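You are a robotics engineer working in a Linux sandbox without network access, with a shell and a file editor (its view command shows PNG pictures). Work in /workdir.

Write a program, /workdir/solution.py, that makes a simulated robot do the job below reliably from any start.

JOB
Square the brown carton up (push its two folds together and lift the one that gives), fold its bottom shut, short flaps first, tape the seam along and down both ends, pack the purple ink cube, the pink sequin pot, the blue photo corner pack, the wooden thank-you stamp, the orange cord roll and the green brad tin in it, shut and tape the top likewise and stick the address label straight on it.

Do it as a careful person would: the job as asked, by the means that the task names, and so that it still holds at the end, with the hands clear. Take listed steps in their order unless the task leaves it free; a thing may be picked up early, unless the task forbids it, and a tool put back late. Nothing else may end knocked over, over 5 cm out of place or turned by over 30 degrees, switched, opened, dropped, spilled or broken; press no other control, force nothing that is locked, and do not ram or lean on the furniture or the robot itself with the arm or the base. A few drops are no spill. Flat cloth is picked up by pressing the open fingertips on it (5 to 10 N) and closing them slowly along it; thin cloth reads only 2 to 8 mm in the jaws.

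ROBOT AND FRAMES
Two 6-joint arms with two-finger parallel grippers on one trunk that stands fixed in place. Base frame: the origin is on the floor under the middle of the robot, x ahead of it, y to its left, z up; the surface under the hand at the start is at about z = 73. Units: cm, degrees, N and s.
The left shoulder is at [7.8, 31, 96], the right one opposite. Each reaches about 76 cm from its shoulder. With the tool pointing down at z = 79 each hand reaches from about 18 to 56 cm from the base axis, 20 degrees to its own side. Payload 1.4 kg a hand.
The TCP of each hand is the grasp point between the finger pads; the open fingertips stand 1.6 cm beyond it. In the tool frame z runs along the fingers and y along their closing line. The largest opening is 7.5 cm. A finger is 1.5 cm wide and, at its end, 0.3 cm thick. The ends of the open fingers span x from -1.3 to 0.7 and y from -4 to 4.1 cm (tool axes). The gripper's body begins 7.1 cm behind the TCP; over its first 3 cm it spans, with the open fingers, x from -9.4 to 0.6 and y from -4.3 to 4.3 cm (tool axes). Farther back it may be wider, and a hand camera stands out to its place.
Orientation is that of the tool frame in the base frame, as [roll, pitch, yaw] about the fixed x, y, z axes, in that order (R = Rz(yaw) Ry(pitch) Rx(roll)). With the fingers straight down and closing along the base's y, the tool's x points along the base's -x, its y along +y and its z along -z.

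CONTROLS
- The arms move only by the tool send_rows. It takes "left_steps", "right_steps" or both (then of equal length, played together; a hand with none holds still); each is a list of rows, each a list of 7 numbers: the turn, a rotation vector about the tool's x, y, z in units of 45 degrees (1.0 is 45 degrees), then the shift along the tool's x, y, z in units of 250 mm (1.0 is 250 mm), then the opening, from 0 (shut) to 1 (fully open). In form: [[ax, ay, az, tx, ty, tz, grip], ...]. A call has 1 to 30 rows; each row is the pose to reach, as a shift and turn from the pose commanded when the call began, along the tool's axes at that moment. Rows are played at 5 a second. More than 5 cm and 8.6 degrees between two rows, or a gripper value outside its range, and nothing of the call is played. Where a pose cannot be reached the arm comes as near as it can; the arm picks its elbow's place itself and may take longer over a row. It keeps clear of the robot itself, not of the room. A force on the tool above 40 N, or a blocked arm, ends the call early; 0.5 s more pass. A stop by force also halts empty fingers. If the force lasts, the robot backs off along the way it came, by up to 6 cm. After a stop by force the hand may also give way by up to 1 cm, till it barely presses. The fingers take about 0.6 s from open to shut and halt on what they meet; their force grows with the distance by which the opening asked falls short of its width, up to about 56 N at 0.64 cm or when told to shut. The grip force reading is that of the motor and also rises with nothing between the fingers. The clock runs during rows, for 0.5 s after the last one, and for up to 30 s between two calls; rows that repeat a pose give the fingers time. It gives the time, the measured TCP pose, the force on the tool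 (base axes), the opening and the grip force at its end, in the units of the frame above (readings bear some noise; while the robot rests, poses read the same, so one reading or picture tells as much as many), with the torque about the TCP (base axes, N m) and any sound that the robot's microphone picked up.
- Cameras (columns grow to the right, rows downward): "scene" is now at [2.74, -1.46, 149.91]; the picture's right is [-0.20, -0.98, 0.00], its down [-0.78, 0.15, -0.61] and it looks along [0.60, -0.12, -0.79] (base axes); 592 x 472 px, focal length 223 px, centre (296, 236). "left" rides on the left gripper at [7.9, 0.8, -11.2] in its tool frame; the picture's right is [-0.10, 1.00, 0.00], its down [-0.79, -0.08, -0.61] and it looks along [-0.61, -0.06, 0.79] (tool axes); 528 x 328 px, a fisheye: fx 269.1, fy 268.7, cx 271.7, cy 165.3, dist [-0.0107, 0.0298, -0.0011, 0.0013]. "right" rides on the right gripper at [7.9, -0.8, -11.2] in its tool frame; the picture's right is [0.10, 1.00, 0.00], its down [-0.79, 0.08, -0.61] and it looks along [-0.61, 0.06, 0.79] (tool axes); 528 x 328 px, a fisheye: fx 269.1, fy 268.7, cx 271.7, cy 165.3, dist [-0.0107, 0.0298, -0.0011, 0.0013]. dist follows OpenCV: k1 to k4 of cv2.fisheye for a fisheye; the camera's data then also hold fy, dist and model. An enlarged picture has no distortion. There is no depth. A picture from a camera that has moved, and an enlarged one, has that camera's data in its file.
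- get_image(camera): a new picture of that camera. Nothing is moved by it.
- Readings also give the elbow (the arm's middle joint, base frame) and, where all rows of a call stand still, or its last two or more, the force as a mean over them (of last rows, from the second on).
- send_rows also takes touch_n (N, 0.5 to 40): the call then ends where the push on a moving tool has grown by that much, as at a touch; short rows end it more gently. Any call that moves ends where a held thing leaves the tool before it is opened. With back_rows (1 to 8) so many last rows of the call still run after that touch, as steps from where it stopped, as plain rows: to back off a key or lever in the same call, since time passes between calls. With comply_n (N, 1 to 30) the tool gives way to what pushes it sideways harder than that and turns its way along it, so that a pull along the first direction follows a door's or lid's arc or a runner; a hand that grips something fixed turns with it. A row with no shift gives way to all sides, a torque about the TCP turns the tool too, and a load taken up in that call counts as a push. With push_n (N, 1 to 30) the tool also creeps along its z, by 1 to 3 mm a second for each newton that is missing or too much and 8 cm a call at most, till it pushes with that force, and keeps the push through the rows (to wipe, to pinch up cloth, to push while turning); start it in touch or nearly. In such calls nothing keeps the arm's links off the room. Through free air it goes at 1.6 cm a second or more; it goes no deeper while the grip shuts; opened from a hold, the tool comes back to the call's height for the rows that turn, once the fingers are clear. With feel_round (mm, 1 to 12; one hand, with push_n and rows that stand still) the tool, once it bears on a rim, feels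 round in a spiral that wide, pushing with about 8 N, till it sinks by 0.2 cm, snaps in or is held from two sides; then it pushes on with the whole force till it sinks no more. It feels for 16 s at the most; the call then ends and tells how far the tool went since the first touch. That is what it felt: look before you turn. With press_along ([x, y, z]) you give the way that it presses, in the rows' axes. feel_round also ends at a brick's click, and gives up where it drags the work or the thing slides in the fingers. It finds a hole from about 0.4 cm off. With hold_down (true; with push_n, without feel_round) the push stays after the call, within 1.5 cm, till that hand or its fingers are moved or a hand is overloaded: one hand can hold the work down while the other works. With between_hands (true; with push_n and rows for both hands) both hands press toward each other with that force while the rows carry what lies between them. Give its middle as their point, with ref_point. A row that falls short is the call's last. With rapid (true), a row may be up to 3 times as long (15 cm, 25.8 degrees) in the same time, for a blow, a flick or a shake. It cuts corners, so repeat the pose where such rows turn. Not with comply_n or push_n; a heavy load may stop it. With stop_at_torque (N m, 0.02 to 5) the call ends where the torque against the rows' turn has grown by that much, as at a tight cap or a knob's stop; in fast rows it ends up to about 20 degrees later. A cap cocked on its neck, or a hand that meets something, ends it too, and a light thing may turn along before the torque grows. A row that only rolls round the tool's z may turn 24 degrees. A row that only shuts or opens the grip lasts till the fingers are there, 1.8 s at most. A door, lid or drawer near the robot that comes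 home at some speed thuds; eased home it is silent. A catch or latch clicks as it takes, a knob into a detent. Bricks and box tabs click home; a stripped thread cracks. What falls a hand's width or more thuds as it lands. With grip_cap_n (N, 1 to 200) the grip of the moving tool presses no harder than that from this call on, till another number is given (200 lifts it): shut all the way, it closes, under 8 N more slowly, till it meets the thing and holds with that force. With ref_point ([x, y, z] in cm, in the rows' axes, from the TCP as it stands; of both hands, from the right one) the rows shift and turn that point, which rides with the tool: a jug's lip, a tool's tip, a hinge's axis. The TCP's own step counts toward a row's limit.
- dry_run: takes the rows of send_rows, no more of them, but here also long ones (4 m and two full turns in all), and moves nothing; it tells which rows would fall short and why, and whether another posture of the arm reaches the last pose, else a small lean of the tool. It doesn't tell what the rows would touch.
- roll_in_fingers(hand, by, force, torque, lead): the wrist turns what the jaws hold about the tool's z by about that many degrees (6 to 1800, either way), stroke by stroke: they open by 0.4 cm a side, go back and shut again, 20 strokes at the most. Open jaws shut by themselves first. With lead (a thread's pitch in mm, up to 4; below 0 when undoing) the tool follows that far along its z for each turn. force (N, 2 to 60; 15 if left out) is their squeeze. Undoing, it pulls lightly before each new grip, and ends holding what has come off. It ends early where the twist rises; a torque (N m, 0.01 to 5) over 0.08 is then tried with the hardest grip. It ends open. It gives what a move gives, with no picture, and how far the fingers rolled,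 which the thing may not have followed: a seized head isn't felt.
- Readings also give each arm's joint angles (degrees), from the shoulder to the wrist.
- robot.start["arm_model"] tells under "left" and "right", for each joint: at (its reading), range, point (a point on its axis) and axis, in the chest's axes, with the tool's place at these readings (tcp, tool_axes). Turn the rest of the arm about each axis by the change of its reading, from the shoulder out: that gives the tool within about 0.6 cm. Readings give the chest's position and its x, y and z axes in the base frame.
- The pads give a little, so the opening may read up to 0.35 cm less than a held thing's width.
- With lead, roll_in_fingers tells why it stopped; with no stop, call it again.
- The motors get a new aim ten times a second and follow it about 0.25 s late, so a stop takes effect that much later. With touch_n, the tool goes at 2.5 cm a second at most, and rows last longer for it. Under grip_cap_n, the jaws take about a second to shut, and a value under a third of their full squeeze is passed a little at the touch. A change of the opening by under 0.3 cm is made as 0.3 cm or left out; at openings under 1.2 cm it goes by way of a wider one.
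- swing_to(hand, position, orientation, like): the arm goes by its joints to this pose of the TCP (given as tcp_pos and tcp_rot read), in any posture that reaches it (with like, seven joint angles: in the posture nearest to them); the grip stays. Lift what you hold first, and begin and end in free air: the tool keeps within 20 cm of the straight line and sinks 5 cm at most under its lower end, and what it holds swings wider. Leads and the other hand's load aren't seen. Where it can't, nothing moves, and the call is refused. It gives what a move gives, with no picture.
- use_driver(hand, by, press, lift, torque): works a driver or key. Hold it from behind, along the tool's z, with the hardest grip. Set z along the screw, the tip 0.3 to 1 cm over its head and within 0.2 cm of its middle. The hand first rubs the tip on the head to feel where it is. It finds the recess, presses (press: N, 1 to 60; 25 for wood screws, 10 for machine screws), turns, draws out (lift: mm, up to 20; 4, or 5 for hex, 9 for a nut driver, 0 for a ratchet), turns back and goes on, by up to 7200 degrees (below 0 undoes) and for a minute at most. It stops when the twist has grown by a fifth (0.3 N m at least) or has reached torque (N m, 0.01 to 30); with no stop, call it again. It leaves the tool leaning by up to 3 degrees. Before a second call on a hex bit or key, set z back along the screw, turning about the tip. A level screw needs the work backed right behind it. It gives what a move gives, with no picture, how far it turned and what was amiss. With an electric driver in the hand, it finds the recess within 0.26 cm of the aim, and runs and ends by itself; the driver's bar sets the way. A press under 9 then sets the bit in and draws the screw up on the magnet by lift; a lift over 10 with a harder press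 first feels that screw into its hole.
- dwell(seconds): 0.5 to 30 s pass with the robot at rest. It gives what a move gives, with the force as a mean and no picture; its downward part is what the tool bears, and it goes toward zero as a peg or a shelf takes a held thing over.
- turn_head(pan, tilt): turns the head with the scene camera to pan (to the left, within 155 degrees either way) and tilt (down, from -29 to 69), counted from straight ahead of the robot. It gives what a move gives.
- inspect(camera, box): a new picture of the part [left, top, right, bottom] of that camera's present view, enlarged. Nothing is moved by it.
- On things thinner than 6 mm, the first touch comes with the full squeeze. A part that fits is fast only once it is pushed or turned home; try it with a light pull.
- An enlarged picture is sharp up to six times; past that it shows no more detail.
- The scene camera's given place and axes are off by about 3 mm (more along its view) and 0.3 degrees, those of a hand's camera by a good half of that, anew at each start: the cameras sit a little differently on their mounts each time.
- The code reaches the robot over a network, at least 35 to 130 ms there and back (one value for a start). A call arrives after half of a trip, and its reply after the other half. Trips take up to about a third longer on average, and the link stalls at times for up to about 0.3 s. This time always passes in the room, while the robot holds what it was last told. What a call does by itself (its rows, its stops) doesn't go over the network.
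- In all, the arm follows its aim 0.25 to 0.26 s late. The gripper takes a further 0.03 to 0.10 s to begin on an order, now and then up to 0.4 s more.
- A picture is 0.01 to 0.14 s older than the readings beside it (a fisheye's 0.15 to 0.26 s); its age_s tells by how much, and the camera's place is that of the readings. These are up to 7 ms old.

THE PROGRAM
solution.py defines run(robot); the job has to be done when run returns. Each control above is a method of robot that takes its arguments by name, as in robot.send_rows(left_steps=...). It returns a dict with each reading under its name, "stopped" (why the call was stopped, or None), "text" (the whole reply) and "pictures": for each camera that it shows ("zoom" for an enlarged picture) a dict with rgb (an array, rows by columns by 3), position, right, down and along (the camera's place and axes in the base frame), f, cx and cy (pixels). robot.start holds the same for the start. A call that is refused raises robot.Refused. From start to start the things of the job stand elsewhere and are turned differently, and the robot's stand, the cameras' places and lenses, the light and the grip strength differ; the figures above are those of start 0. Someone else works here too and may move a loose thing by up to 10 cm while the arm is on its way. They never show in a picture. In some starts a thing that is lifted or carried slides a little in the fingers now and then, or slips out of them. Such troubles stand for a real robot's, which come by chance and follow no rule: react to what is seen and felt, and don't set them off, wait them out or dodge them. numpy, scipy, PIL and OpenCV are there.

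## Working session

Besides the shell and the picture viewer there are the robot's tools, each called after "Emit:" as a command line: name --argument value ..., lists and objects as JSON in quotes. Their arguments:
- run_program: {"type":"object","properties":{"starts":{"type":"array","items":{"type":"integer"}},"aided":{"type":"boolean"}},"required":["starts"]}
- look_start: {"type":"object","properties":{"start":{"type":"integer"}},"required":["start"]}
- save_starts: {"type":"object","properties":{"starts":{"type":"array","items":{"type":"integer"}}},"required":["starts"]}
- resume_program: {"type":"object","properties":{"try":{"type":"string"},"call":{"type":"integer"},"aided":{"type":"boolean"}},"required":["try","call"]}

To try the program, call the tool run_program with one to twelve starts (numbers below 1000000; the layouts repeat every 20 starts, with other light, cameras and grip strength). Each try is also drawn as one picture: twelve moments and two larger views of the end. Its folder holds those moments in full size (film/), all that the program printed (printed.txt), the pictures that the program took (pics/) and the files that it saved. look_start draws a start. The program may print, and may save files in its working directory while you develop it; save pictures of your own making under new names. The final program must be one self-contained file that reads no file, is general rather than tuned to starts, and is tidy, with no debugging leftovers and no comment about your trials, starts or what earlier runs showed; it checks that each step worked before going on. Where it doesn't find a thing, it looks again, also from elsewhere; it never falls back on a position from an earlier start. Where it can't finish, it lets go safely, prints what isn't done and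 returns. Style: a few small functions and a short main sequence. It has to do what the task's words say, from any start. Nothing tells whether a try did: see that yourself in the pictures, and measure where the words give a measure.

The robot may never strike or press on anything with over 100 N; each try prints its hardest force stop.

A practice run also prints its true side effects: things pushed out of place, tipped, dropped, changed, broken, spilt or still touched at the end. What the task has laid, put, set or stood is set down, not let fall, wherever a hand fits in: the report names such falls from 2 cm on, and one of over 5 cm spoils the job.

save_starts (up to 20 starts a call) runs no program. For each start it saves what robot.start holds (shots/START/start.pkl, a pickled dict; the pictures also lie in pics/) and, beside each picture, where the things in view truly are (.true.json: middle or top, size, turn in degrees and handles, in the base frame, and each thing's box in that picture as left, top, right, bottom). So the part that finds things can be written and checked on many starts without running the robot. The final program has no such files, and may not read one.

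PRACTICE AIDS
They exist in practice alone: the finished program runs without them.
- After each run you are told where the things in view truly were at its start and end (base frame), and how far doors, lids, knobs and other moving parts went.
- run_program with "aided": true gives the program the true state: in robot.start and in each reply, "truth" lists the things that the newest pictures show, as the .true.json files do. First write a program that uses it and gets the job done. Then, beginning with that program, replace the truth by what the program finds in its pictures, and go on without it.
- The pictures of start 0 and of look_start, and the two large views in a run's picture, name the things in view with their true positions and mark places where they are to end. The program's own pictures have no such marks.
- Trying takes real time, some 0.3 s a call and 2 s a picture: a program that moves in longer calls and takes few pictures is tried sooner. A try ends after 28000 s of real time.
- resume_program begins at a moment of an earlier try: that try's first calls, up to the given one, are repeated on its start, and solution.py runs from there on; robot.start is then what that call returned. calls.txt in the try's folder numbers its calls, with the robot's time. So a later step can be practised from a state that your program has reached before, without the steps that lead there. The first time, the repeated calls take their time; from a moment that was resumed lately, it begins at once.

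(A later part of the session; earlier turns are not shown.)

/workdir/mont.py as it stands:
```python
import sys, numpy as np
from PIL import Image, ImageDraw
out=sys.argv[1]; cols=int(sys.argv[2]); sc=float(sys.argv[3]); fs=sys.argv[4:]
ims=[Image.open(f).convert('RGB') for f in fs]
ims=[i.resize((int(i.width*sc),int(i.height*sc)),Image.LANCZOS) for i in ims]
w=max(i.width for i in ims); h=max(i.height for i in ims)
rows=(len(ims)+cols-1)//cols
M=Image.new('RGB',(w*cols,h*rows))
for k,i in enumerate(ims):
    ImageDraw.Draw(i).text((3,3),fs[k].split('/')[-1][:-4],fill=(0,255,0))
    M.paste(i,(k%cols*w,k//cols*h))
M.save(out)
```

```bash
cd /workdir && cat tape.py label.py
```

```text
from job import *


# ---------------------------------------------------------------- the tape gun

WORKING_GRIP, GRIP_PLACE = rot(Y, -18) @ DOWN @ rot(Z, 180), vec(-5.2, -1.7, 2.7)
GUN_PARTS = ((3.7, .85, 5.8), (13.5, -4.5, 2.8), (-10, -1.7, 1.8), (-14, -1.7, 1.8))
FIRST_TILT, FAR_TILT = 12, -44


def in_hand(point, grip=WORKING_GRIP):
    """A point of the gun in the frame of the tool that holds it."""
    return grip.T @ (point - GRIP_PLACE)


def at_gun(gun, grip):
    """The right hand's poses above the handle of a lying gun and round it."""
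    origin, axes = gun
    return [(origin + axes @ (GRIP_PLACE - back * grip @ Z), axes @ grip) for back in (6, 0)]


def take_gun(job, grip, lean=0):
    """Take the gun by its handle, close to the roll, and lift it; whether it is in the hand."""
    arms = job.arms
    above, down = at_gun(job.room.gun, rot(X, lean) @ grip)
    job.travel("right", above, .8)
    arms.settle({"right": above})
    if arms.shift(1.5, right=down[0] - above[0], touch_n=15):
        arms.jaws(right=0)
    note("gun", arms.opening("right"), arms.force("right"), thing("tape gun"), job.room.gun[0], heading(job.room.gun[1] @ X))
    if arms.holds("right") and arms.opening("right") < 2.7 and arms.shift(1, right=4 * Z) and arms.shift(1.5, right=4 * Z):
        job.gun_grip, job.room.gun_there = grip, False
        arms.load["right"] = [(*in_hand(vec(x, y, 2.85), grip), radius) for x, y, radius in GUN_PARTS]
        return True
    arms.jaws(right=.8)
    arms.shift(right=5 * Z)
    job.park("right")
    return False


def lay_gun(job, place):
    """Put the gun down at this place, if it is still in the hand."""
    arms = job.arms
    above, (p, axes) = at_gun(place, job.gun_grip)
    if arms.holds("right"):
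        job.travel("right", (p + 8 * Z, axes), 0)
    if arms.holds("right"):
        arms.play({"right": [(p + 4.5 * Z, axes)]}, 1.5)
        arms.play({"right": [(p, axes)]}, .5, touch_n=15)
        arms.jaws(right=.7)
        arms.play({"right": [above]}, 1.5)
        job.room.gun = place
    job.room.gun_there, arms.load["right"] = True, ()
    job.park("right")


def move_gun(job, goal):
    """Bring the gun to the goal from wherever it lies; if the wrist does not turn that far, by way of the gun's stand."""
    places = [goal] + [(job.gun_stand[0], rot(Z, yaw)) for yaw in range(-150, 181, 30)]
    grips = [(pitch, 0) for pitch in range(12, 43, 6)] + [(pitch, 180) for pitch in range(-42, 19, 6)]

    def poses(place, grip, lean):
        return at_gun(job.room.gun, tool(0, lean, *grip)) + at_gun(places[place], tool(0, 0, *grip))

    def cost(place, grip, lean):
        return (place and 100 + turn_between(places[place][1], goal[1]) / 3) + abs(grip[0] - 18) / 3 + grip[1] / 20 + 2 * abs(lean)

    for _ in range(8):
        origin, axes = job.locate_gun()
        if np.linalg.norm(origin - goal[0]) < 2.5 and turn_between(axes, goal[1]) < 8:
            return
        place, grip, lean = easiest("right", (range(len(places)), grips, range(-30, 31, 10)), poses, .8, job.blocks()[:1] + job.carton.blocks(), cost)
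        if take_gun(job, tool(0, 0, *grip), lean):
            lay_gun(job, places[place])
    raise Failed("the tape gun does not get to its place")


def find_stand(job):
    """A free place where the wrist can take the gun by the working grip."""
    things = [job.room.card, *job.taping_place(LYING).blocks(), *job.carton.blocks()]

    def gun(x, y, yaw):
        return vec(job.room.edge + x, y, TABLE), rot(Z, yaw)

    def poses(*place):
        return at_gun(gun(*place), WORKING_GRIP) + at_gun(gun(*place), tool(pitch=24))

    def crowding(*place):
        origin, axes = gun(*place)
        parts = np.array(GUN_PARTS)
        return max(0, 9 - clearance(origin + parts * (1, 1, 0) @ axes.T + 3 * Z, parts[:, 2], things)) * 8 + abs(place[1] + 64)

    return gun(*easiest("right", (range(8, 21, 3), range(-68, -47, 2), range(25, 61, 5)), poses, .8, BODY, crowding))


# ---------------------------------------------------------------- taping

def hover(job, pose, grip):
    """Bring the left hand to this pose from above; how far its command then lies off."""
    arms = job.arms
    job.travel("left", (pose[0] + 2 * Z, pose[1]), grip)
    arms.play({"left": [pose]}, 1.5)
    arms.settle({"left": pose})
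    return arms.aim["left"][0] - pose[0]


def press_top(job, p, axes, force, push=0):
    """Press the left fingertips on the carton's top in this pose, with a push that grows until the force is felt."""
    arms, carton = job.arms, job.carton
    for _ in range(8):
        arms.play({"left": [braced("left", p, axes, (-push * Z, CORNER))]}, 1)
        note("press", push, (arms.point("left", CORNER) - carton.at(0, 0, carton.top)) @ carton.axes, arms.force("left"), brief())
        if abs(arms.force("left")[2] - force) < 2:
            break
        push += np.clip(.7 * (force - arms.force("left")[2]), -5, 7)


def release(job, by):
    arms = job.arms
    p, axes = arms.pose("left")
    arms.play({"left": [(p + Z, axes), (p + by, axes)]}, 1.5)


def hold_seam(job):
    """Set a left fingertip on each long flap, bring them down together and hold them shut."""
    arms, carton = job.arms, job.carton

    def poses(y, lean, angles=(0, 90)):
        return [placed(carton.at(0, y, carton.top + 5.8 * cos(angle)), tool(carton.yaw, -lean, 0, 90), CORNER) for angle in angles]

    best = easiest("left", ((5.5, 7), range(34, 63, 4)), poses, 1, job.room.blocks(), lambda y, lean: y * 3 + lean / 4)
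    sag = hover(job, poses(*best)[0], 1)
    job.confirm()
    for angle, push in ((45, 0), (55, 2), (63, 5), (72, 8), (81, 10), (90, 12)):
        (p, axes), = poses(*best, [angle])
        arms.play({"left": [braced("left", p + sag, axes, (-push * Z, CORNER))]}, 1)
        arms.jaws(left=(WIDE + CARD - 11.6 * sin(angle)) / 7.5)
        note(angle, (arms.point("left", CORNER) - carton.at(0, 0, carton.top)) @ carton.axes, arms.force("left"), arms.opening("left"), brief())
    press_top(job, p + sag, axes, 23, push)
    if not -2 < arms.point("left", CORNER)[2] - TABLE - carton.top < 1:
        raise Failed("the long flaps do not lie flat")


def gun_pose(carton, y, z, tilt, roller=in_hand(ROLLER)):
    """The right hand's pose for the roller's middle at y and z over the seam, the gun's nose tilted ahead."""
    axes = carton.axes @ rot(X, tilt) @ np.column_stack([-Z, -Y, -X]) @ WORKING_GRIP
    return placed(carton.at(0, y, carton.top + z), axes, roller)


def steady(job):
    """Hold the carton down by its far flap, beside the way that the right arm takes to the left end."""
    carton = job.carton
    way = [gun_pose(carton, *station) for station in
           ((-2, 1.25, FIRST_TILT), (4, 1.25, -15), (10, 1.25, FAR_TILT), (14, 2, FAR_TILT), (12.6, -5, FAR_TILT), (12.6, -5, -24), (15.6, 4, -38))]
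    blocks = job.blocks() + [carton.box((-3, -11, 0), (3, 14, 30))] + arm_blocks("right", way, spare=4)

    def poses(y, azimuth, elevation, roll):
        pose = placed(carton.at(5.5, y, carton.top + .2), tool(azimuth, 0, 90 - elevation, roll), TIP)
        return [pose, braced("left", *pose, (-20 * Z, CORNER))]

    options = (3, 6, 8.5), range(-140, -49, 10), range(20, 61, 8), range(120, 241, 15)
    best = easiest("left", options, poses, 0, blocks, lambda y, azimuth, elevation, roll: -elevation / 5 + y / 3, room=2)
    p, axes = poses(*best)[0]
    press_top(job, p + hover(job, (p + 1.3 * Z, axes), 0), axes, 22)


class Roller:
    """The gun's roller, led along the seam with a chosen force, which the soft arm's stretch provides."""

    def __init__(self, job):
        self.job, self.arms = job, job.arms
        self.at, self.sag, self.rips = in_hand(ROLLER), np.zeros(3), 0

    def look(self):
        """See whether the gun has slid in the fingers, as far as that shows across the line of sight."""
        p, axes = self.arms.pose("right")
        gun_axes, roller = axes @ WORKING_GRIP.T, p + axes @ self.at
        picture = self.job.eye.look(corners(roller + gun_axes @ (vec(7, -1, 2.85) - ROLLER), (11, 9, 6), gun_axes))
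        origin, gun_axes = find_held_gun(picture, roller - gun_axes @ ROLLER, gun_axes)
        slid, sight = origin + gun_axes @ ROLLER - roller, unit(roller - picture["position"])
        self.at = self.at + (slid - sight * (slid @ sight)) @ axes
        seen_gun(self, picture, p + axes @ self.at - gun_axes @ ROLLER, gun_axes)

    def feel(self, y, z, tilt, push, slack=0):
        """Press the roller on the carton, and take the place where it comes to rest for that of the carton's face."""
        way = unit(vec(0, *push))
        for _ in range(3):
            beyond = self.go(y, z, tilt, push) @ way
            beyond -= np.clip(beyond, -slack, 0)
            self.at = self.at - beyond * self.job.carton.axes @ way @ self.arms.pose("right")[1]
            if beyond < .6:
                return
            if beyond > 2.5:
                break
        raise Failed("the roller does not meet the carton")

    def go(self, y, z, tilt, push=(0, 0), drag=(0, 0)):
        """Go to y and z over the seam; how far from there the roller came to rest, in the carton's axes."""
        arms, carton = self.arms, self.job.carton
        p, axes = gun_pose(carton, y, z, tilt, self.at)
        push, drag = carton.axes @ vec(0, *push), carton.axes @ vec(0, *drag)
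        pose = braced("right", p + self.sag, axes, (push + drag, self.at), (4.2 * Z, in_hand(vec(2, .3, 2.85))))
        if not arms.play({"right": [pose]}, 1.2, 5) or not arms.holds("right"):
            raise Failed("the tape gun was stopped or lost")
        error = arms.point("right", self.at) - p - axes @ self.at
        across = push * (error @ push) / max(push @ push, 1e-6)
        if np.linalg.norm(across) < 1.5:
            self.sag = self.sag - np.clip(.6 * (error - across), -.5, .5)
        self.rips += arms.heard("rip")
        note(round(y, 1), round(z, 1), "err", error @ carton.axes, "true", true_roller(self), "F", ((arms.force("right") + 4.2 * Z) @ carton.axes).round(), *extra(arms.reading), brief()[:32])
        return error @ carton.axes


def tape_seam(job):
    """Run the gun up the right end, along the seam and down the left end, and cut the tape."""
    roller, end = Roller(job), LONG / 2 + CARD + ROLLER_RADIUS
    job.travel("right", gun_pose(job.carton, -14.5, 3, FIRST_TILT), 0)
    roller.go(-15, 2, FIRST_TILT)
    roller.look()
    for y, push in ((-15, 0), (-14, 0), (-end, 2)):
        roller.go(y, -4.8, FIRST_TILT, (push, 0))
    roller.feel(-end, -4.8, FIRST_TILT, (5, 0))
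    for z in np.arange(-4.8, -.4, .8):
        roller.go(-end, z, FIRST_TILT, (6, 0))
    job.first_end += roller.rips
    if job.first_end < 2:
        roller.go(-15, z, FIRST_TILT)
        raise Failed("the tape does not take on the carton's end")
    for y, z, push in ((-end, 0, (2, 0)), (-end, 2.8, (0, 0)), (-9.8, 2.8, (0, 0)), (-9.8, 1.25, (0, -3))):
        roller.go(y, z, FIRST_TILT, push, (.7, 0))
    roller.feel(-9.8, 1.25, FIRST_TILT, (0, -7), .7)
    for y in np.arange(-8.6, -1, 1.4):
        roller.go(y, 1.25, FIRST_TILT, (0, -7), (1.5, 0))
    job.carton = job.carton.folded(SHUT)
    release(job, job.carton.axes @ vec(0, 6, 5))
    steady(job)
    for y in np.arange(-.6, 10.5, 1.2):
        roller.go(y, 1.25, np.interp(y, (-2, 10), (FIRST_TILT, FAR_TILT)), (0, -7), (1.5, 0))
    for y, z, push in ((10.8, 1.25, (0, -2)), (11.5, 2.2, (0, 0)), (14, 2, (0, 0)), (14, -.7, (0, 0)), (end, -.7, (-3, 0)), (end, -.7, (-6, 0))):
        roller.go(y, z, FAR_TILT, push)
    for z in np.arange(-1.4, -5.1, -.7):
        roller.go(end, z, FAR_TILT, (-6, 0))
    for tilt in range(FAR_TILT + 4, -20, 4):
        roller.go(end, z, tilt, (-6, 0))
        if job.arms.heard("snap"):
            break
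    for y, z in ((end + .5, z), (end + 3, z), (end + 3, 4)):
        roller.go(y, z, FAR_TILT + 6)
    release(job, job.carton.axes @ vec(3, 3, 4))


def seam_is_taped(job):
    """Whether tape shows all along the seam and down the end that faces the head."""
    carton = job.carton
    picture = job.eye.look(corners(carton.at(0, 0, carton.top), (12, 14, 5), carton.axes))
    line = [(y, 0) for y in np.arange(-10, 10.1)] + [(LONG / 2 + CARD, z) for z in (-1.3, -2.2, -3.1)]
    warmth = sample(shades(picture)[1], project(picture, np.array([[carton.at(x, y, carton.top + z) for x in (0, -5, 5)] for y, z in line])))
    note("tape seen", (warmth[:, 0] - warmth[:, 1:].mean(1)) * 10)
    return (warmth[:, 0] - warmth[:, 1:].mean(1) > [.07 if z else .25 for _, z in line]).all()
from items import *


# ---------------------------------------------------------------- the label

LABEL, PINCHED = vec(11.4, 7.6, 0), 1.7
LABEL_LINE = -3.2


def take_label(job):
    """Pinch the label's free end and peel it off its feeder; the axes of that end in the hand."""
    arms, (middle, along) = job.arms, job.room.label
    picture = job.eye.look(corners(middle, (18, 18, 2)))
    middle, along = job.room.label = find_label(picture, vec(*middle[:2], heading(along @ X)), (11, 11, 20))

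    def poses(slope, twist):
        axes = along @ tool(twist, 0, 90 - slope, -90)
        return [placed(middle + along @ vec(PINCHED - LABEL[0] / 2 - back, 0, z), axes, TIP) for back, z in ((4, 0), (0, 0), (4, 8))]

    slope, twist = easiest("left", ((15, 20, 25, 30, 35), (0, -10, -20)), poses, .45, job.blocks(), lambda slope, twist: slope - twist)
    before, at, lifted = poses(slope, twist)
    job.travel("left", before, .45)
    arms.settle({"left": before})
    arms.shift(1, left=at[0] - before[0])
    arms.jaws(left=0)
    note("pinched", thing("address"), arms.point("left", TIP), arms.force("left"))
    arms.shift(1, left=lifted[0] - at[0])
    note("lifted", thing("address"), arms.point("left", TIP))
    return at[1].T @ along @ rot(Z, twist) @ rot(Y, slope) @ rot(Z, -twist)


def find_held_label(job, axes):
    """The far end and the axes of the label that hangs from the left fingers with about these axes, or None."""
    pinch, steps = job.arms.point("left", TIP), np.linspace(0, 1, 12)[:, None]
    length = LABEL[0] - PINCHED
    picture = job.eye.look(corners(pinch + axes @ X * length / 2, (9, 9, 5)))
    coolness = -shades(picture)[1] / .15
    outlines = [(coolness, vec(1, s * LABEL[1] / 2, 0) + steps * (length - 1.5) * X, s * Y[None]) for s in (1, -1)]
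    outlines.append((coolness, vec(length, -3.4, 0) + steps * 6.8 * Y, X[None]))
    pinch, axes, fit = fit_pose(picture, outlines, pinch, axes, (2.5, 2.5, .3, 12, 12, 12))
    note("held label", pinch + axes @ X * (length - 5.7), heading(axes @ X), heading(axes @ Y) - 90, np.degrees(np.arccos(axes[2, 2])), thing("address"))
    return (pinch + axes @ X * length, axes) if fit > .4 else None


def lay_label(job, held):
    """Touch the top with the label's far end and lower the pinched one; whether there was a label in the hand."""
    arms, carton = job.arms, job.carton
    along, goal = carton.axes @ rot(Z, -90), carton.at(LABEL_LINE, -LABEL[0] / 2, carton.top)
    above = placed(goal + along @ vec(-7.2, 0, 9.3), along @ rot(Y, 27) @ held.T, TIP)
    job.travel("left", (above[0] + 4 * Z, above[1]), 0)
    arms.shift(1.5, left=-4 * Z)
    arms.settle({"left": above})
    seen = find_held_label(job, along @ rot(Y, 43))
    if seen:
        end, label = seen
        turn = rot(Z, carton.yaw - heading(label @ Y))
        (p, axes), pinch = arms.aim["left"], arms.point("left", TIP)
        span, hand = turn @ (pinch - end) @ along, turn @ (p - pinch)
        first = heading(vec(-span[0], span[2]))
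        arc = [goal + hand + along @ rot(Y, slope - first) @ span for slope in np.linspace(first, 5, 6)]
        arms.play({"left": [(p, turn @ axes) for p in [arc[0] + 2 * Z] + arc]}, .8)
        note("laid", thing("address"), goal - 5.7 * along @ X, heading(along @ X), arms.force("left"), arms.point("left", TIP) - goal)
    return bool(seen)


def press_label(job):
    """Hold the label down with a right fingertip while the left hand lets go; then press it on all along."""
    arms, carton = job.arms, job.carton

    def poses(lean, pitch):
        return [placed(carton.at(LABEL_LINE, y, carton.top + 3), tool(carton.yaw, lean, pitch), TIP) for y in (0, -4.4, 4.4)]

    above = poses(*easiest("right", ((35, 25), (0, 8, 16, 24)), poses, 0, job.blocks(), lambda lean, pitch: pitch / 3 - lean))[0]
    job.travel("right", above, 0)
    arms.settle({"right": (above[0] - 1.5 * Z, above[1])})
    arms.touch_down("right", CORNER)
    arms.shift(right=-.5 * Z)
    note("pressed", thing("address"), arms.force("right"))
    arms.jaws(left=.15)
    arms.shift(.6, left=carton.axes @ vec(0, 4.5, 2.2))
    note("let go", thing("address"), arms.force("left"))
    job.park("left")
    p, axes = arms.aim["right"]
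    dabs = [(p + carton.axes @ vec(0, y, z), axes) for y in (0, 2.2, 4.4, -2.2, -4.4) for z in (3.5, 1, 0, 0, 0, 3.5)]
    arms.play({"right": dabs[4:]}, 1.5)
    job.park("right")


def stick_label(job):
    job.locate(job.carton)
    for _ in range(3):
        if lay_label(job, take_label(job)):
            break
        job.arms.jaws(left=.3)
        job.park("left")
    else:
        raise Failed("the label does not come off its feeder")
    press_label(job)
    job.locate(job.carton)
    carton = job.carton
    middle = carton.at(LABEL_LINE, 0, carton.top)
    picture = job.eye.look(corners(middle, (12, 14, 1)))
    place, fit = find_rectangle(picture, -shades(picture)[1] / .15, middle[2], LABEL[:2] / 2, vec(*middle[:2], carton.yaw - 90), (4, 4, 20))
    note("label", place, fit * 100, thing("address"))
    if fit < .4 or abs(place[2] - carton.yaw + 90) > 8:
        raise Failed("the label is not straight on the top")
```

```bash
cd /workdir && for s in 47 49; do echo "--- $s"; grep -v "touch \|easiest left (0, 35\|^$" runs/109_start$s/log.txt | sed -n '/==== square_up/,$p' | cut -c1-220 | head -60; done
```

```text
--- 47
[104] ==== square_up wall 301 cpu 11
[104] easiest right (0, 20, 20) margin 51.0 gap 3.4
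[108]  C[49.3, -18.8, 73.2] yaw-110 tilt0 w 2.0
[108] carton (0, 0) [ 50.  -19.3] -20.1 skew -0.2 fit [87.] moved [ 0.1 -0.1 -0.4] err [ 0.7 -0.5 -0.1]
[108] confirm 86.5 87.0
[123] meet -0.1 -0.0 [-0.2 -0.1 -0.6] [-3.8  4.5  6.8]
[124] meet -0.1 -0.0 [ 0.3 -0.7 -0.2] [-4.   6.   6.9]
[125] meet 0.3 -0.1 [ 0.2 -2.8 -1.8] [-3.9  5.4  6.1]
[126] meet 0.6 -0.1 [ 0.2 -3.6  0.6] [-4.1  5.   6.4]
[127] 10.5 [ -5.7 -10.4   1. ] [ 0.   9.8 10. ] 76.3
[128] 20.0 [ -5.  -10.9   0.8] [0.6 8.7 7.1] 78.7
[129] 38.7 [-1.8 -3.4  0.2] [1.  9.4 8.2] 82.9
[130] 62.5 [ 0.1 -1.7 -1.1] [0.2 9.4 8.3] 87.3
[130] span 31.6
[131] SETBACK the carton does not open
[136]  C[49.4, -19.7, 73.2] yaw-111 tilt0 w 14.3
[136] carton (0, 0) [ 51.4 -21.3] -21.3 skew -1.5 fit [44. 48.] moved [ 1.4 -2.1 -1.6] err [ 2.  -1.6 -0.3]
[137]  C[49.4, -19.7, 73.2] yaw-111 tilt0 w 14.3
[137] carton (0, 0) [ 51.3 -21.3] -21.1 skew -0.2 fit [34. 48.] moved [ 1.4 -2.1 -1.4] err [ 1.9 -1.6 -0.1]
[138] easiest right (0, (18, 0), 0) margin 31.0 gap 5.1
[141] gun 2.2 [ 0.7 -1.4  3. ] [34.6, -63.8, 75.9] yaw 26.0 tilt 0 z [73.0, 78.8] [ 35.  -64.1  73. ] 26.5
--- 49
[110] ==== square_up wall 306 cpu 12
[110] easiest left (-8, 42, 90) margin 21.0 gap 1.3
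[113]  C[55.2, -14.0, 73.2] yaw-112 tilt0 w 2.0
[113] carton (0, 0) [ 54.  -13.6] -21.0 skew 1.2 fit [77.] moved [-0.  0. -0.] err [-1.2  0.4  1. ]
[113] confirm 77.2 76.9
[123]  C[52.6, -20.7, 73.2] yaw-113 tilt0 w 2.0
[123] carton (0, 0) [ 51.7 -20.4] -22.7 skew -1.0 fit [75.] moved [ 0.3  0.1 -1.7] err [-0.9  0.3  0.3]
[123] easiest left (2, 35, 40) margin 17.0 gap 1.6
[123] easiest right (0, 20, 20) margin 53.0 gap 3.4
[127]  C[52.6, -20.7, 73.2] yaw-113 tilt0 w 2.0
[127] carton (0, 0) [ 51.5 -20.3] -21.9 skew -1.0 fit [88.] moved [-0.2  0.1  0.8] err [-1.1  0.4  1.1]
[127] confirm 87.4 88.1
[144] meet -0.0 0.0 [-0.3 -0.5  0. ] [-0.2  2.3  4. ]
[145] meet -0.1 -0.0 [ 0.9 -0.9 -0.2] [-0.6  1.4  4.6]
[146] meet 0.1 -0.0 [ 0.5 -0.4 -0.4] [-0.8  2.2  4.3]
[147] meet 0.5 -0.0 [ 1.8 -2.2 -0.4] [-0.4  2.7  4.4]
[148] meet 0.8 -0.1 [-1.  -3.7  1.2] [0.8 3.1 4.3]
[149] 2.1 [-2.6 -8.7  0. ] [2.4 7.3 5.3] 76.4
[150] 2.1 [-5.7 -9.4  0.7] [4.4 7.2 3.9] 78.6
[151] 2.1 [-2.4 -7.   0.8] [3.7 7.6 4.1] 82.6
[152] 34.3 [-3.6 -4.3  1.9] [2.8 7.8 3.8] 86.9
[152] span 34.6
[153] SETBACK the carton does not open
[158]  C[52.4, -21.0, 73.2] yaw-115 tilt0 w 10.3
[158] carton (0, 0) [ 52.5 -21.2] -24.3 skew 1.4 fit [46. 70.] moved [-1.5 -7.6 -3.4] err [ 0.1 -0.2  0.7]
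[158] ==== square_up wall 406 cpu 15
[158] easiest left (16, 46, 0) margin 13.0 gap 1.2
[161]  C[52.4, -21.0, 73.2] yaw-115 tilt0 w 10.3
[161] carton (0, 0) [ 52.2 -21.2] -23.7 skew 1.7 fit [69.] moved [-0.3  0.   0.6] err [-0.2 -0.2  1.3]
[161] confirm 68.7 69.2
[169]  C[49.3, -27.5, 73.2] yaw-116 tilt0 w 10.3
[169] carton (0, 0) [ 49.3 -28.1] -26.0 skew 0.1 fit [63.] moved [-0.2 -0.2 -1.7] err [-0.  -0.6 -0. ]
[169] easiest left (-2, 35, 40) margin 21.0 gap 2.1
[169] easiest right (-3.5, 20, 20) margin 50.0 gap 1.9
[172]  C[49.3, -27.5, 73.2] yaw-116 tilt0 w 10.3
[172] carton (0, 0) [ 49.4 -27.9] -25.8 skew 3.6 fit [63.] moved [0.1 0.3 0.3] err [ 0.1 -0.4  0.2]
[172] confirm 61.9 62.7
[188] meet -0.0 0.0 [ 0.2 -0.3 -0.9] [-3.1  3.8  3.2]
[189] meet -0.1 -0.0 [ 0.3  0.  -0.7] [-3.6  4.5  4.2]
[190] meet -0.1 -0.0 [ 1.1 -1.  -0.9] [-3.9  4.2  4.4]
[191] meet 0.1 -0.0 [ 0.9 -2.1 -0.7] [-3.1  4.6  4.7]
[192] meet 0.5 -0.1 [-1.1 -3.2 -0.5] [-2.6  4.1  5.3]
[193] meet 0.8 -0.2 [-0.4 -3.2  0.2] [-3.5  3.7  6. ]
[194] 20.4 [-6.1 -8.2  2.6] [0.  8.5 6.7] 76.4
[195] 32.1 [-1.  -1.3 -1.9] [0.6 6.5 3.9] 79.1
[196] 26.0 [-0.4 -0.9 -0.7] [0.1 3.9 4. ] 82.8
[197] 26.4 [ 0.5 -1.9 -1.6] [0.5 4.1 3.2] 87.2
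[197] span 30.2
[198] SETBACK the carton does not open
[203]  C[48.9, -28.2, 73.2] yaw-117 tilt0 w 14.9
[203] carton (0, 0) [ 49.3 -29.4] -26.3 skew 2.8 fit [40. 48.] moved [-3.2 -8.1 -2. ] err [ 0.4 -1.2  0.7]
[204]  C[48.9, -28.2, 73.2] yaw-117 tilt0 w 14.9
[204] carton (1, 0) [ 33.1 -38.1] 62.8 skew -0.1 fit [50. 49.] moved [-17.9 -15.6  72.8] err [-15.8  -9.9  89.8]
[205] easiest right (0, (18, 0), 0) margin 33.0 gap 3.9
[209] gun 2.2 [ 1.3 -1.7  3.3] [38.9, -63.7, 75.9] yaw 24.0 tilt 0 z [73.0, 78.8] [ 38.1 -63.5  73. ] 25.0
[214] STOPPED stopped in row 9 (right hand): the force on the tool changed by as much as was asked; the commanded pose now lies on the row's line, as far along as the tool got
```

```bash
cd /workdir && for d in runs/10[1-9]_start*; do if grep -q "span" $d/log.txt 2>/dev/null; then echo "--- $d"; grep -B4 "span" $d/log.txt | cut -c1-150; grep -B22 "span" $d/log.txt | grep "meet" | tail -1 | cut -c1-150;  fi; done 2>&1 | head -230
```

```text
--- runs/101_start0
[137] 9.9 [  3.7 -15.1   0.2] [-3.4  7.8 10.2] 76.1
[138] 19.7 [  1.8 -14.    1.9] [-5.3 10.6  9.6] 78.5
[139] 39.0 [ 2.8 -7.7  2.4] [-4.4  7.8  7.8] 83.0
[140] 66.2 [ 2.4 -4.   1.3] [-2.9  7.6  6.9] 87.3
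[140] span 31.4
[136] meet 0.6 0.1 [ 3.3 -4.3 -1.5] [-3.5  5.6  6.6]
--- runs/101_start1
[148] 10.9 [ -4.3 -12.3   0.7] [-0.2 11.2 11.3] 76.4
[149] 19.2 [ -5.2 -13.8   1.9] [-0.5 10.9 10.6] 78.5
[150] 38.0 [-2.6 -7.4  0.9] [1.3 9.4 9.1] 82.8
[151] 63.1 [-0.7 -2.8  0.1] [ 0.3 10.1  9.3] 87.3
[151] span 31.6
[147] meet 0.7 -0.1 [-0.4 -3.7  1.3] [-3.4  5.7  8.1]
--- runs/101_start16
[134] 10.3 [  0.9 -16.9   1.5] [-5.9 11.  13.9] 76.5
[135] 19.2 [  0.6 -17.8   2.6] [-4.9 10.6 13.6] 78.7
[136] 37.8 [-0.4 -8.   2.3] [-2.5  7.8  9. ] 83.0
[137] 66.2 [ 1.1 -3.1  0.5] [-2.4  8.5  9.5] 87.6
[137] span 31.7
[133] meet 0.7 0.0 [ 1.5 -4.1 -0.4] [-1.6  2.3  5. ]
--- runs/101_start5
[141] 9.6 [  1.5 -15.1   1.4] [-1.1  9.   9.7] 76.2
[142] 18.5 [ -1.  -13.5   2. ] [-1.9 10.4  9. ] 78.4
[143] 37.4 [ 2.1 -7.3  1.8] [0.  7.2 7.7] 82.8
[144] 65.7 [ 2.  -3.9  0.4] [-0.1  7.9  8.2] 87.3
[144] span 31.3
[140] meet 0.6 0.0 [ 2.2 -3.7  0.7] [-2.3  3.5  7. ]
--- runs/103_start0
[136] 10.0 [ -1.1 -11.4   1.1] [-0.2  7.8  7.9] 76.0
[137] 17.4 [  1.5 -13.4   0.2] [0.9 8.7 6.1] 77.9
[138] 36.1 [ 2.9 -5.9  0.7] [1.6 7.2 5.6] 82.4
[139] 59.8 [ 2.7 -3.7 -0.2] [1.9 5.9 6.4] 87.1
[139] span 32.1
[135] meet 0.9 0.1 [ 2.7 -4.7 -1.1] [-2.3  2.6  2.9]
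--- runs/103_start1
[137] 9.7 [ -4.9 -13.    0.5] [ 0.8  8.7 10.7] 76.0
[138] 19.3 [ -5.6 -14.3   2.4] [-1.  10.4 11.4] 78.4
[139] 37.4 [-0.8 -6.9  1.3] [0.6 7.2 8.8] 82.6
[140] 64.3 [-1.1 -2.1 -0.2] [ 0.4  8.6 10. ] 87.2
[140] span 31.4
[136] meet 0.8 -0.1 [-1.1 -3.5  1.3] [-0.6  2.7  6.1]
--- runs/103_start16
[134] 10.1 [ -0.4 -16.    0.7] [-5.8 10.7 14.5] 76.5
[135] 18.8 [  0.5 -15.5   2.9] [-5.3 11.8 14.3] 78.7
[136] 37.4 [ 0.5 -8.4  2.9] [-1.9  6.6  8.9] 83.0
[137] 65.7 [ 1.6 -3.   0.4] [-2.2  6.7  9.1] 87.6
[137] span 31.8
[133] meet 0.7 0.0 [ 0.9 -2.7 -1.2] [-0.8  3.3  5.2]
--- runs/103_start5
[141] 9.5 [  2.6 -16.    0.4] [-1.6 10.6  9.8] 76.1
[142] 18.3 [ -1.5 -14.6   2.2] [-1.4 10.2  9.9] 78.3
[143] 37.4 [-1.3 -6.8  2.3] [-0.9  9.3  7.8] 82.7
[144] 65.3 [ 2.  -3.3  0.8] [0.  9.5 9. ] 87.2
[144] span 31.4
[140] meet 0.9 0.1 [ 2.4 -4.7 -0.6] [-3.1  5.3  7.7]
--- runs/105_start20
[136] 10.7 [  1.4 -13.8  -0.1] [-6.4  9.  10.4] 76.2
[137] 20.6 [  1.9 -15.5   1.7] [-4.5  9.1  9.5] 78.7
[138] 38.4 [ 1.7 -7.   2. ] [-4.3  7.5  8.2] 82.9
[139] 67.3 [ 3.4 -2.9  1.4] [-4.8  7.2  8.6] 87.4
[139] span 31.4
[135] meet 0.9 0.2 [ 1.6 -4.  -1. ] [-5.9  6.   7.6]
--- runs/105_start22
[140] 10.1 [ -0.1 -14.8   0.6] [ 0.  10.1  9.1] 76.0
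[141] 19.3 [ -4.2 -13.8   2.1] [-0.7  8.6  7. ] 78.3
[142] 37.6 [-1.  -4.6  0.3] [-0.4  9.1  6.9] 82.5
[143] 63.1 [-0.2 -2.8  0.3] [0.2 8.3 7.6] 86.9
[143] span 31.4
[139] meet 0.7 0.0 [ 1.3 -3.5 -0.5] [-2.5  4.4  7. ]
--- runs/105_start25
[141] 10.1 [ -0.4 -14.8  -0.5] [-3.7  9.3 10.6] 76.0
[142] 18.9 [ -1.  -15.2   0.9] [-4.1 10.8 12.4] 78.2
[143] 37.8 [ 3.  -7.9  2.5] [-1.1  9.7  8.2] 82.6
[144] 66.0 [-1.7 -4.1 -0.6] [-1.1  8.4  8.2] 87.1
[144] span 31.2
[140] meet 0.8 -0.0 [ 3.6 -3.5 -0.1] [-2.4  2.3  4.7]
--- runs/105_start36
[135] 9.9 [  1.5 -17.1   0.9] [-3.2 10.  14. ] 76.4
[136] 18.8 [  1.  -17.1   2.2] [-3.2 10.7 14.4] 78.6
[137] 37.7 [-0.2 -7.9  2.9] [-1.2  7.6 10.7] 82.9
[138] 66.8 [ 1.2 -3.7  2.2] [-2.   7.3 10.4] 87.5
[138] span 31.6
[134] meet 0.7 -0.0 [ 0.9 -3.4  0. ] [-2.4  2.3  6.9]
--- runs/107_start23
[126] 10.0 [  2.6 -15.    0.2] [-6.6  8.  12.2] 76.1
[127] 19.3 [  3.9 -16.1   3.3] [-6.5  9.4 14.7] 78.4
[128] 38.2 [ 1.3 -6.3  3.6] [-3.5  6.2  9.1] 82.7
[129] 67.5 [ 2.5 -4.2  2.3] [-3.3  6.3  8.5] 87.3
[129] span 30.9
[125] meet 0.8 -0.0 [ 1.7 -3.1  0. ] [-2.   2.4  4.4]
--- runs/107_start37
[124] 10.0 [ -3.7 -13.6   1.5] [-1.5 10.9 11.6] 76.2
[125] 19.5 [ -2.1 -14.7   3.2] [-1.4 10.2 12.3] 78.6
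[126] 38.4 [-1.3 -7.2  2.9] [-0.5  7.6  7.6] 82.9
[127] 66.9 [ 0.4 -2.4  1. ] [-0.5  7.6 10.3] 87.4
[127] span 31.4
[123] meet 0.8 -0.0 [-1.  -4.  -1.3] [-1.7  4.1  5.7]
--- runs/107_start40
[136] 8.9 [  3.6 -15.1   0.2] [-3.9  9.7 11. ] 75.9
[137] 18.7 [  1.8 -14.2   1.8] [-4.  10.1  9.6] 78.3
[138] 37.3 [ 0.9 -5.6  1.5] [-2.4  7.9  7.4] 82.6
[139] 64.5 [ 4.  -4.1  0.4] [-1.7  8.   7.3] 87.2
[139] span 31.7
[135] meet 0.7 0.1 [ 1.9 -3.1 -1.7] [-4.8  5.7  6.3]
--- runs/107_start42
[137] 9.7 [ -0.9 -12.8   0.2] [-0.6  9.8  9.8] 76.1
[138] 19.0 [ -3.7 -13.3   1.9] [-1.3 10.1  9.9] 78.4
[139] 37.2 [-1.5 -6.   1.7] [-0.6  7.9  7.5] 82.6
[140] 64.8 [ 1.9 -3.1  0. ] [0.  9.3 9. ] 87.3
[140] span 31.4
[136] meet 0.9 0.0 [ 1.4 -4.6  1.1] [-4.4  4.9  5.9]
--- runs/109_start44
[140] 8.9 [ -1.  -13.7   0.9] [-3.  10.7 10.4] 75.8
[141] 18.6 [  0.  -15.2   1.9] [-2.8 11.4  9.9] 78.2
[142] 36.9 [ 0.9 -6.8  1.4] [-2.2 10.9 10.2] 82.5
[143] 64.3 [ 2.4 -2.5 -0.3] [-3.5 10.4 11.6] 87.1
[143] span 31.7
[139] meet 0.8 0.1 [ 1.8 -3.9 -1.2] [-6.1  9.8 11.1]
--- runs/109_start46
[138] 9.9 [  3.4 -15.6   1.5] [-5.4  9.2 13.2] 76.0
[139] 18.5 [  2.4 -17.2   2.8] [-5.7  9.6 14.3] 78.1
[140] 37.6 [ 3.3 -9.5  3.6] [-2.6  6.8  8.8] 82.6
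[141] 66.5 [ 2.2 -5.3  3.9] [-2.6  5.6  8.1] 87.1
[141] span 31.3
[137] meet 0.7 0.0 [ 1.1 -3.1  1.1] [-1.   2.5  4.7]
--- runs/109_start47
[127] 10.5 [ -5.7 -10.4   1. ] [ 0.   9.8 10. ] 76.3
[128] 20.0 [ -5.  -10.9   0.8] [0.6 8.7 7.1] 78.7
[129] 38.7 [-1.8 -3.4  0.2] [1.  9.4 8.2] 82.9
[130] 62.5 [ 0.1 -1.7 -1.1] [0.2 9.4 8.3] 87.3
[130] span 31.6
[126] meet 0.6 -0.1 [ 0.2 -3.6  0.6] [-4.1  5.   6.4]
--- runs/109_start49
[149] 2.1 [-2.6 -8.7  0. ] [2.4 7.3 5.3] 76.4
[150] 2.1 [-5.7 -9.4  0.7] [4.4 7.2 3.9] 78.6
[151] 2.1 [-2.4 -7.   0.8] [3.7 7.6 4.1] 82.6
[152] 34.3 [-3.6 -4.3  1.9] [2.8 7.8 3.8] 86.9
[152] span 34.6
--
[194] 20.4 [-6.1 -8.2  2.6] [0.  8.5 6.7] 76.4
[195] 32.1 [-1.  -1.3 -1.9] [0.6 6.5 3.9] 79.1
[196] 26.0 [-0.4 -0.9 -0.7] [0.1 3.9 4. ] 82.8
[197] 26.4 [ 0.5 -1.9 -1.6] [0.5 4.1 3.2] 87.2
[197] span 30.2
[193] meet 0.8 -0.2 [-0.4 -3.2  0.2] [-3.5  3.7  6. ]
--- runs/109_start51
[125] 9.6 [  0.4 -16.6   1.7] [-3.7 10.3 12.5] 75.8
[126] 18.4 [  0.4 -17.4   2.5] [-4.1 11.8 13.7] 78.0
[127] 37.8 [ 2.1 -8.   1.8] [-1.5  7.4  8.3] 82.5
[128] 66.6 [ 0.6 -2.6  1. ] [-1.7  6.3  8.3] 87.0
[128] span 31.1
[124] meet 0.6 -0.1 [ 0.5 -2.7 -0.8] [-0.6  0.9  3.3]
--- runs/109_start54
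[136] 9.8 [  3.4 -14.9   1. ] [-6.6  9.5 12.4] 76.0
[137] 19.0 [  5.3 -16.9   2.3] [-5.6  9.8 12.9] 78.3
[138] 38.2 [ 3.4 -7.7  3.3] [-3.5  7.7  8.9] 82.7
[139] 67.3 [ 3.2 -5.   3.9] [-3.3  5.2  8.6] 87.2
[139] span 31.4
[135] meet 0.7 0.0 [ 2.6 -3.   0.2] [-1.7  4.2  6.1]
--- runs/109_start55
[121] 10.0 [  6.3 -13.    1. ] [-6.3  6.2 11.7] 76.3
[122] 19.6 [  9.8 -13.8   2.8] [-7.8  7.4 12.2] 78.7
[123] 38.0 [ 5.4 -7.9  3.1] [-5.9  6.2 10.4] 82.9
[124] 68.3 [ 4.1 -3.   1.4] [-5.5  5.3  8.6] 87.6
[124] span 31.3
[120] meet 0.7 0.0 [ 3.2 -2.6 -1.1] [-1.2  0.9  4.6]
--- runs/109_start59
[136] 10.2 [ -1.  -11.3   1. ] [-1.1 10.3  8.4] 76.3
[137] 19.4 [ -4.4 -11.2   0.9] [ 0.1 10.5  7.6] 78.6
[138] 36.9 [ 0.8 -5.  -0.6] [-0.7 11.3  7.9] 82.9
[139] 60.8 [-0.2 -3.2 -0.6] [-0.9 10.   8.8] 87.1
[139] span 32.1
[135] meet 0.9 -0.0 [-0.1 -3.5 -1.2] [-3.7  5.8  7.6]
```

```bash
cd /workdir && ls runs/109_start44/pics | tail -12; ls runs/109_start44 | tail -30 | tr '\n' ' '; grep -n "SOUND\|SETBACK\|STOPPED" runs/109_start44/log.txt | cut -c1-250 | tail; for d in runs/10[1-9]_start*; do echo $d $(grep -c "left the tool\|slip" $d/log.txt); done
```

```text
683_zoom.json
683_zoom.png
711_zoom.json
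711_zoom.png
712_zoom.json
712_zoom.png
713_zoom.json
713_zoom.png
714_zoom.json
714_zoom.png
715_zoom.json
715_zoom.png
look206.pkl look233.pkl look235.pkl look242.pkl look248.pkl look338.pkl look360.pkl look382.pkl look399.pkl look406.pkl look422.pkl look439.pkl look472.pkl look505.pkl look521.pkl look540.pkl look543.pkl look550.pkl look582.pkl look586.pkl look6.pkl look613.pkl look615.pkl look622.pkl look627.pkl look654.pkl pics printed.txt solution.py whole.pkl 274:[416] STOPPED stopped in row 8 (right hand): the force on the tool changed by as much as was asked; the commanded pose now lies on the row's line, as far along as the tool got
285:[432] STOPPED stopped in row 8 (right hand): the force on the tool changed by as much as was asked; the commanded pose now lies on the row's line, as far along as the tool got
296:[452] STOPPED stopped in row 8 (right hand): the force on the tool changed by as much as was asked; the commanded pose now lies on the row's line, as far along as the tool got
306:[466] STOPPED stopped in row 3 (left hand): the force on the tool changed by as much as was asked; the commanded pose now lies on the row's line, as far along as the tool got
316:[482] STOPPED stopped in row 8 (right hand): the force on the tool changed by as much as was asked; the commanded pose now lies on the row's line, as far along as the tool got
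326:[499] STOPPED stopped in row 3 (left hand): the force on the tool changed by as much as was asked; the commanded pose now lies on the row's line, as far along as the tool got
336:[515] STOPPED stopped in row 8 (right hand): the force on the tool changed by as much as was asked; the commanded pose now lies on the row's line, as far along as the tool got
347:[531] STOPPED stopped in row 8 (right hand): the force on the tool changed by as much as was asked; the commanded pose now lies on the row's line, as far along as the tool got
434:[646] STOPPED stopped in row 24 (right hand): the held thing left the tool; the commanded pose is now the measured one
436:[649] SETBACK the tape gun was stopped or lost
runs/101_start0 0
runs/101_start1 2
runs/101_start16 1
runs/101_start5 1
runs/102_start0 0
runs/102_start1 1
runs/102_start16 0
runs/102_start5 1
runs/103_start0 1
runs/103_start1 0
runs/103_start16 0
runs/103_start5 1
runs/104_start20 0
runs/104_start22 0
runs/104_start25 0
runs/104_start36 0
runs/105_start20 2
runs/105_start22 0
runs/105_start25 1
runs/105_start36 1
runs/106_start20 0
runs/107_start23 1
runs/107_start37 1
runs/107_start40 4
runs/107_start42 0
runs/108_start23 0
runs/109_start44 1
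runs/109_start46 3
runs/109_start47 0
runs/109_start49 0
runs/109_start51 4
runs/109_start54 1
runs/109_start55 1
runs/109_start59 0
```

```bash
cd /workdir && python3 mont.py /tmp/m.png 3 1 runs/109_start44/pics/711_zoom.png runs/109_start44/pics/712_zoom.png runs/109_start44/pics/715_zoom.png; grep -n "left the tool" runs/10[5-9]_start*/log.txt | cut -c1-130; cat runs/109_start44/printed.txt | tail; ls runs/109_start44/film runs/109_start46 | head -30 | tr '\n' ' '
```

```text
runs/105_start20/log.txt:89:[206] STOPPED stopped in row 7 (right hand): the held thing left the tool; the commanded pose is now t
runs/105_start20/log.txt:90:[208] STOPPED stopped in row 7 (right hand): the held thing left the tool; the commanded pose is now t
runs/105_start25/log.txt:64:[166] STOPPED stopped in row 3 (left hand): the held thing left the tool; the commanded pose is now th
runs/105_start36/log.txt:60:[159] STOPPED stopped in row 4 (left hand): the held thing left the tool; the commanded pose is now th
runs/107_start23/log.txt:51:[149] STOPPED stopped in row 5 (left hand): the held thing left the tool; the commanded pose is now th
runs/107_start37/log.txt:51:[150] STOPPED stopped in row 4 (left hand): the held thing left the tool; the commanded pose is now th
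runs/107_start40/log.txt:60:[162] STOPPED stopped in row 3 (left hand): the held thing left the tool; the commanded pose is now th
runs/107_start40/log.txt:347:[518] STOPPED stopped in row 4 (left hand): the held thing left the tool; the commanded pose is now t
runs/107_start40/log.txt:530:[768] STOPPED stopped in row 4 (right hand): the held thing left the tool; the commanded pose is now 
runs/107_start40/log.txt:855:[1214] STOPPED stopped in row 28 (right hand): the held thing left the tool; the commanded pose is no
runs/109_start44/log.txt:434:[646] STOPPED stopped in row 24 (right hand): the held thing left the tool; the commanded pose is now
runs/109_start46/log.txt:61:[161] STOPPED stopped in row 5 (left hand): the held thing left the tool; the commanded pose is now th
runs/109_start46/log.txt:204:[334] STOPPED stopped in row 7 (right hand): the held thing left the tool; the commanded pose is now 
runs/109_start46/log.txt:477:[703] STOPPED stopped in row 9 (right hand): the held thing left the tool; the commanded pose is now 
runs/109_start51/log.txt:51:[149] STOPPED stopped in row 5 (left hand): the held thing left the tool; the commanded pose is now th
runs/109_start51/log.txt:281:[431] STOPPED stopped in row 5 (left hand): the held thing left the tool; the commanded pose is now t
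runs/109_start51/log.txt:301:[462] STOPPED stopped in row 12 (right hand): the held thing left the tool; the commanded pose is now
runs/109_start51/log.txt:310:[478] STOPPED stopped in row 4 (left hand): the held thing left the tool; the commanded pose is now t
runs/109_start54/log.txt:60:[160] STOPPED stopped in row 5 (left hand): the held thing left the tool; the commanded pose is now th
runs/109_start55/log.txt:320:[495] STOPPED stopped in row 4 (right hand): the held thing left the tool; the commanded pose is now 
A setback in hold_and_tape: the tape gun was stopped or lost
Stopped, because the tape gun is not in view. Not done: shut and tape the top; stick the label on; put the tape gun back
calls 658 wall 1992 cpu 62
runs/109_start44/film: 00_0s.png 01_37s.png 02_81s.png 03_154s.png 04_228s.png 05_314s.png 06_467s.png 07_667s.png 08_877s.png 09_1086s.png 10_1276s.png 11_1465s.png  runs/109_start46: aims.pkl calls.txt film film.png gun273.pkl gun644.pkl head382.pkl head397.pkl head414.pkl head432.pkl head452.pkl head466.pkl head482.pkl head500.pkl item384.pkl 
```

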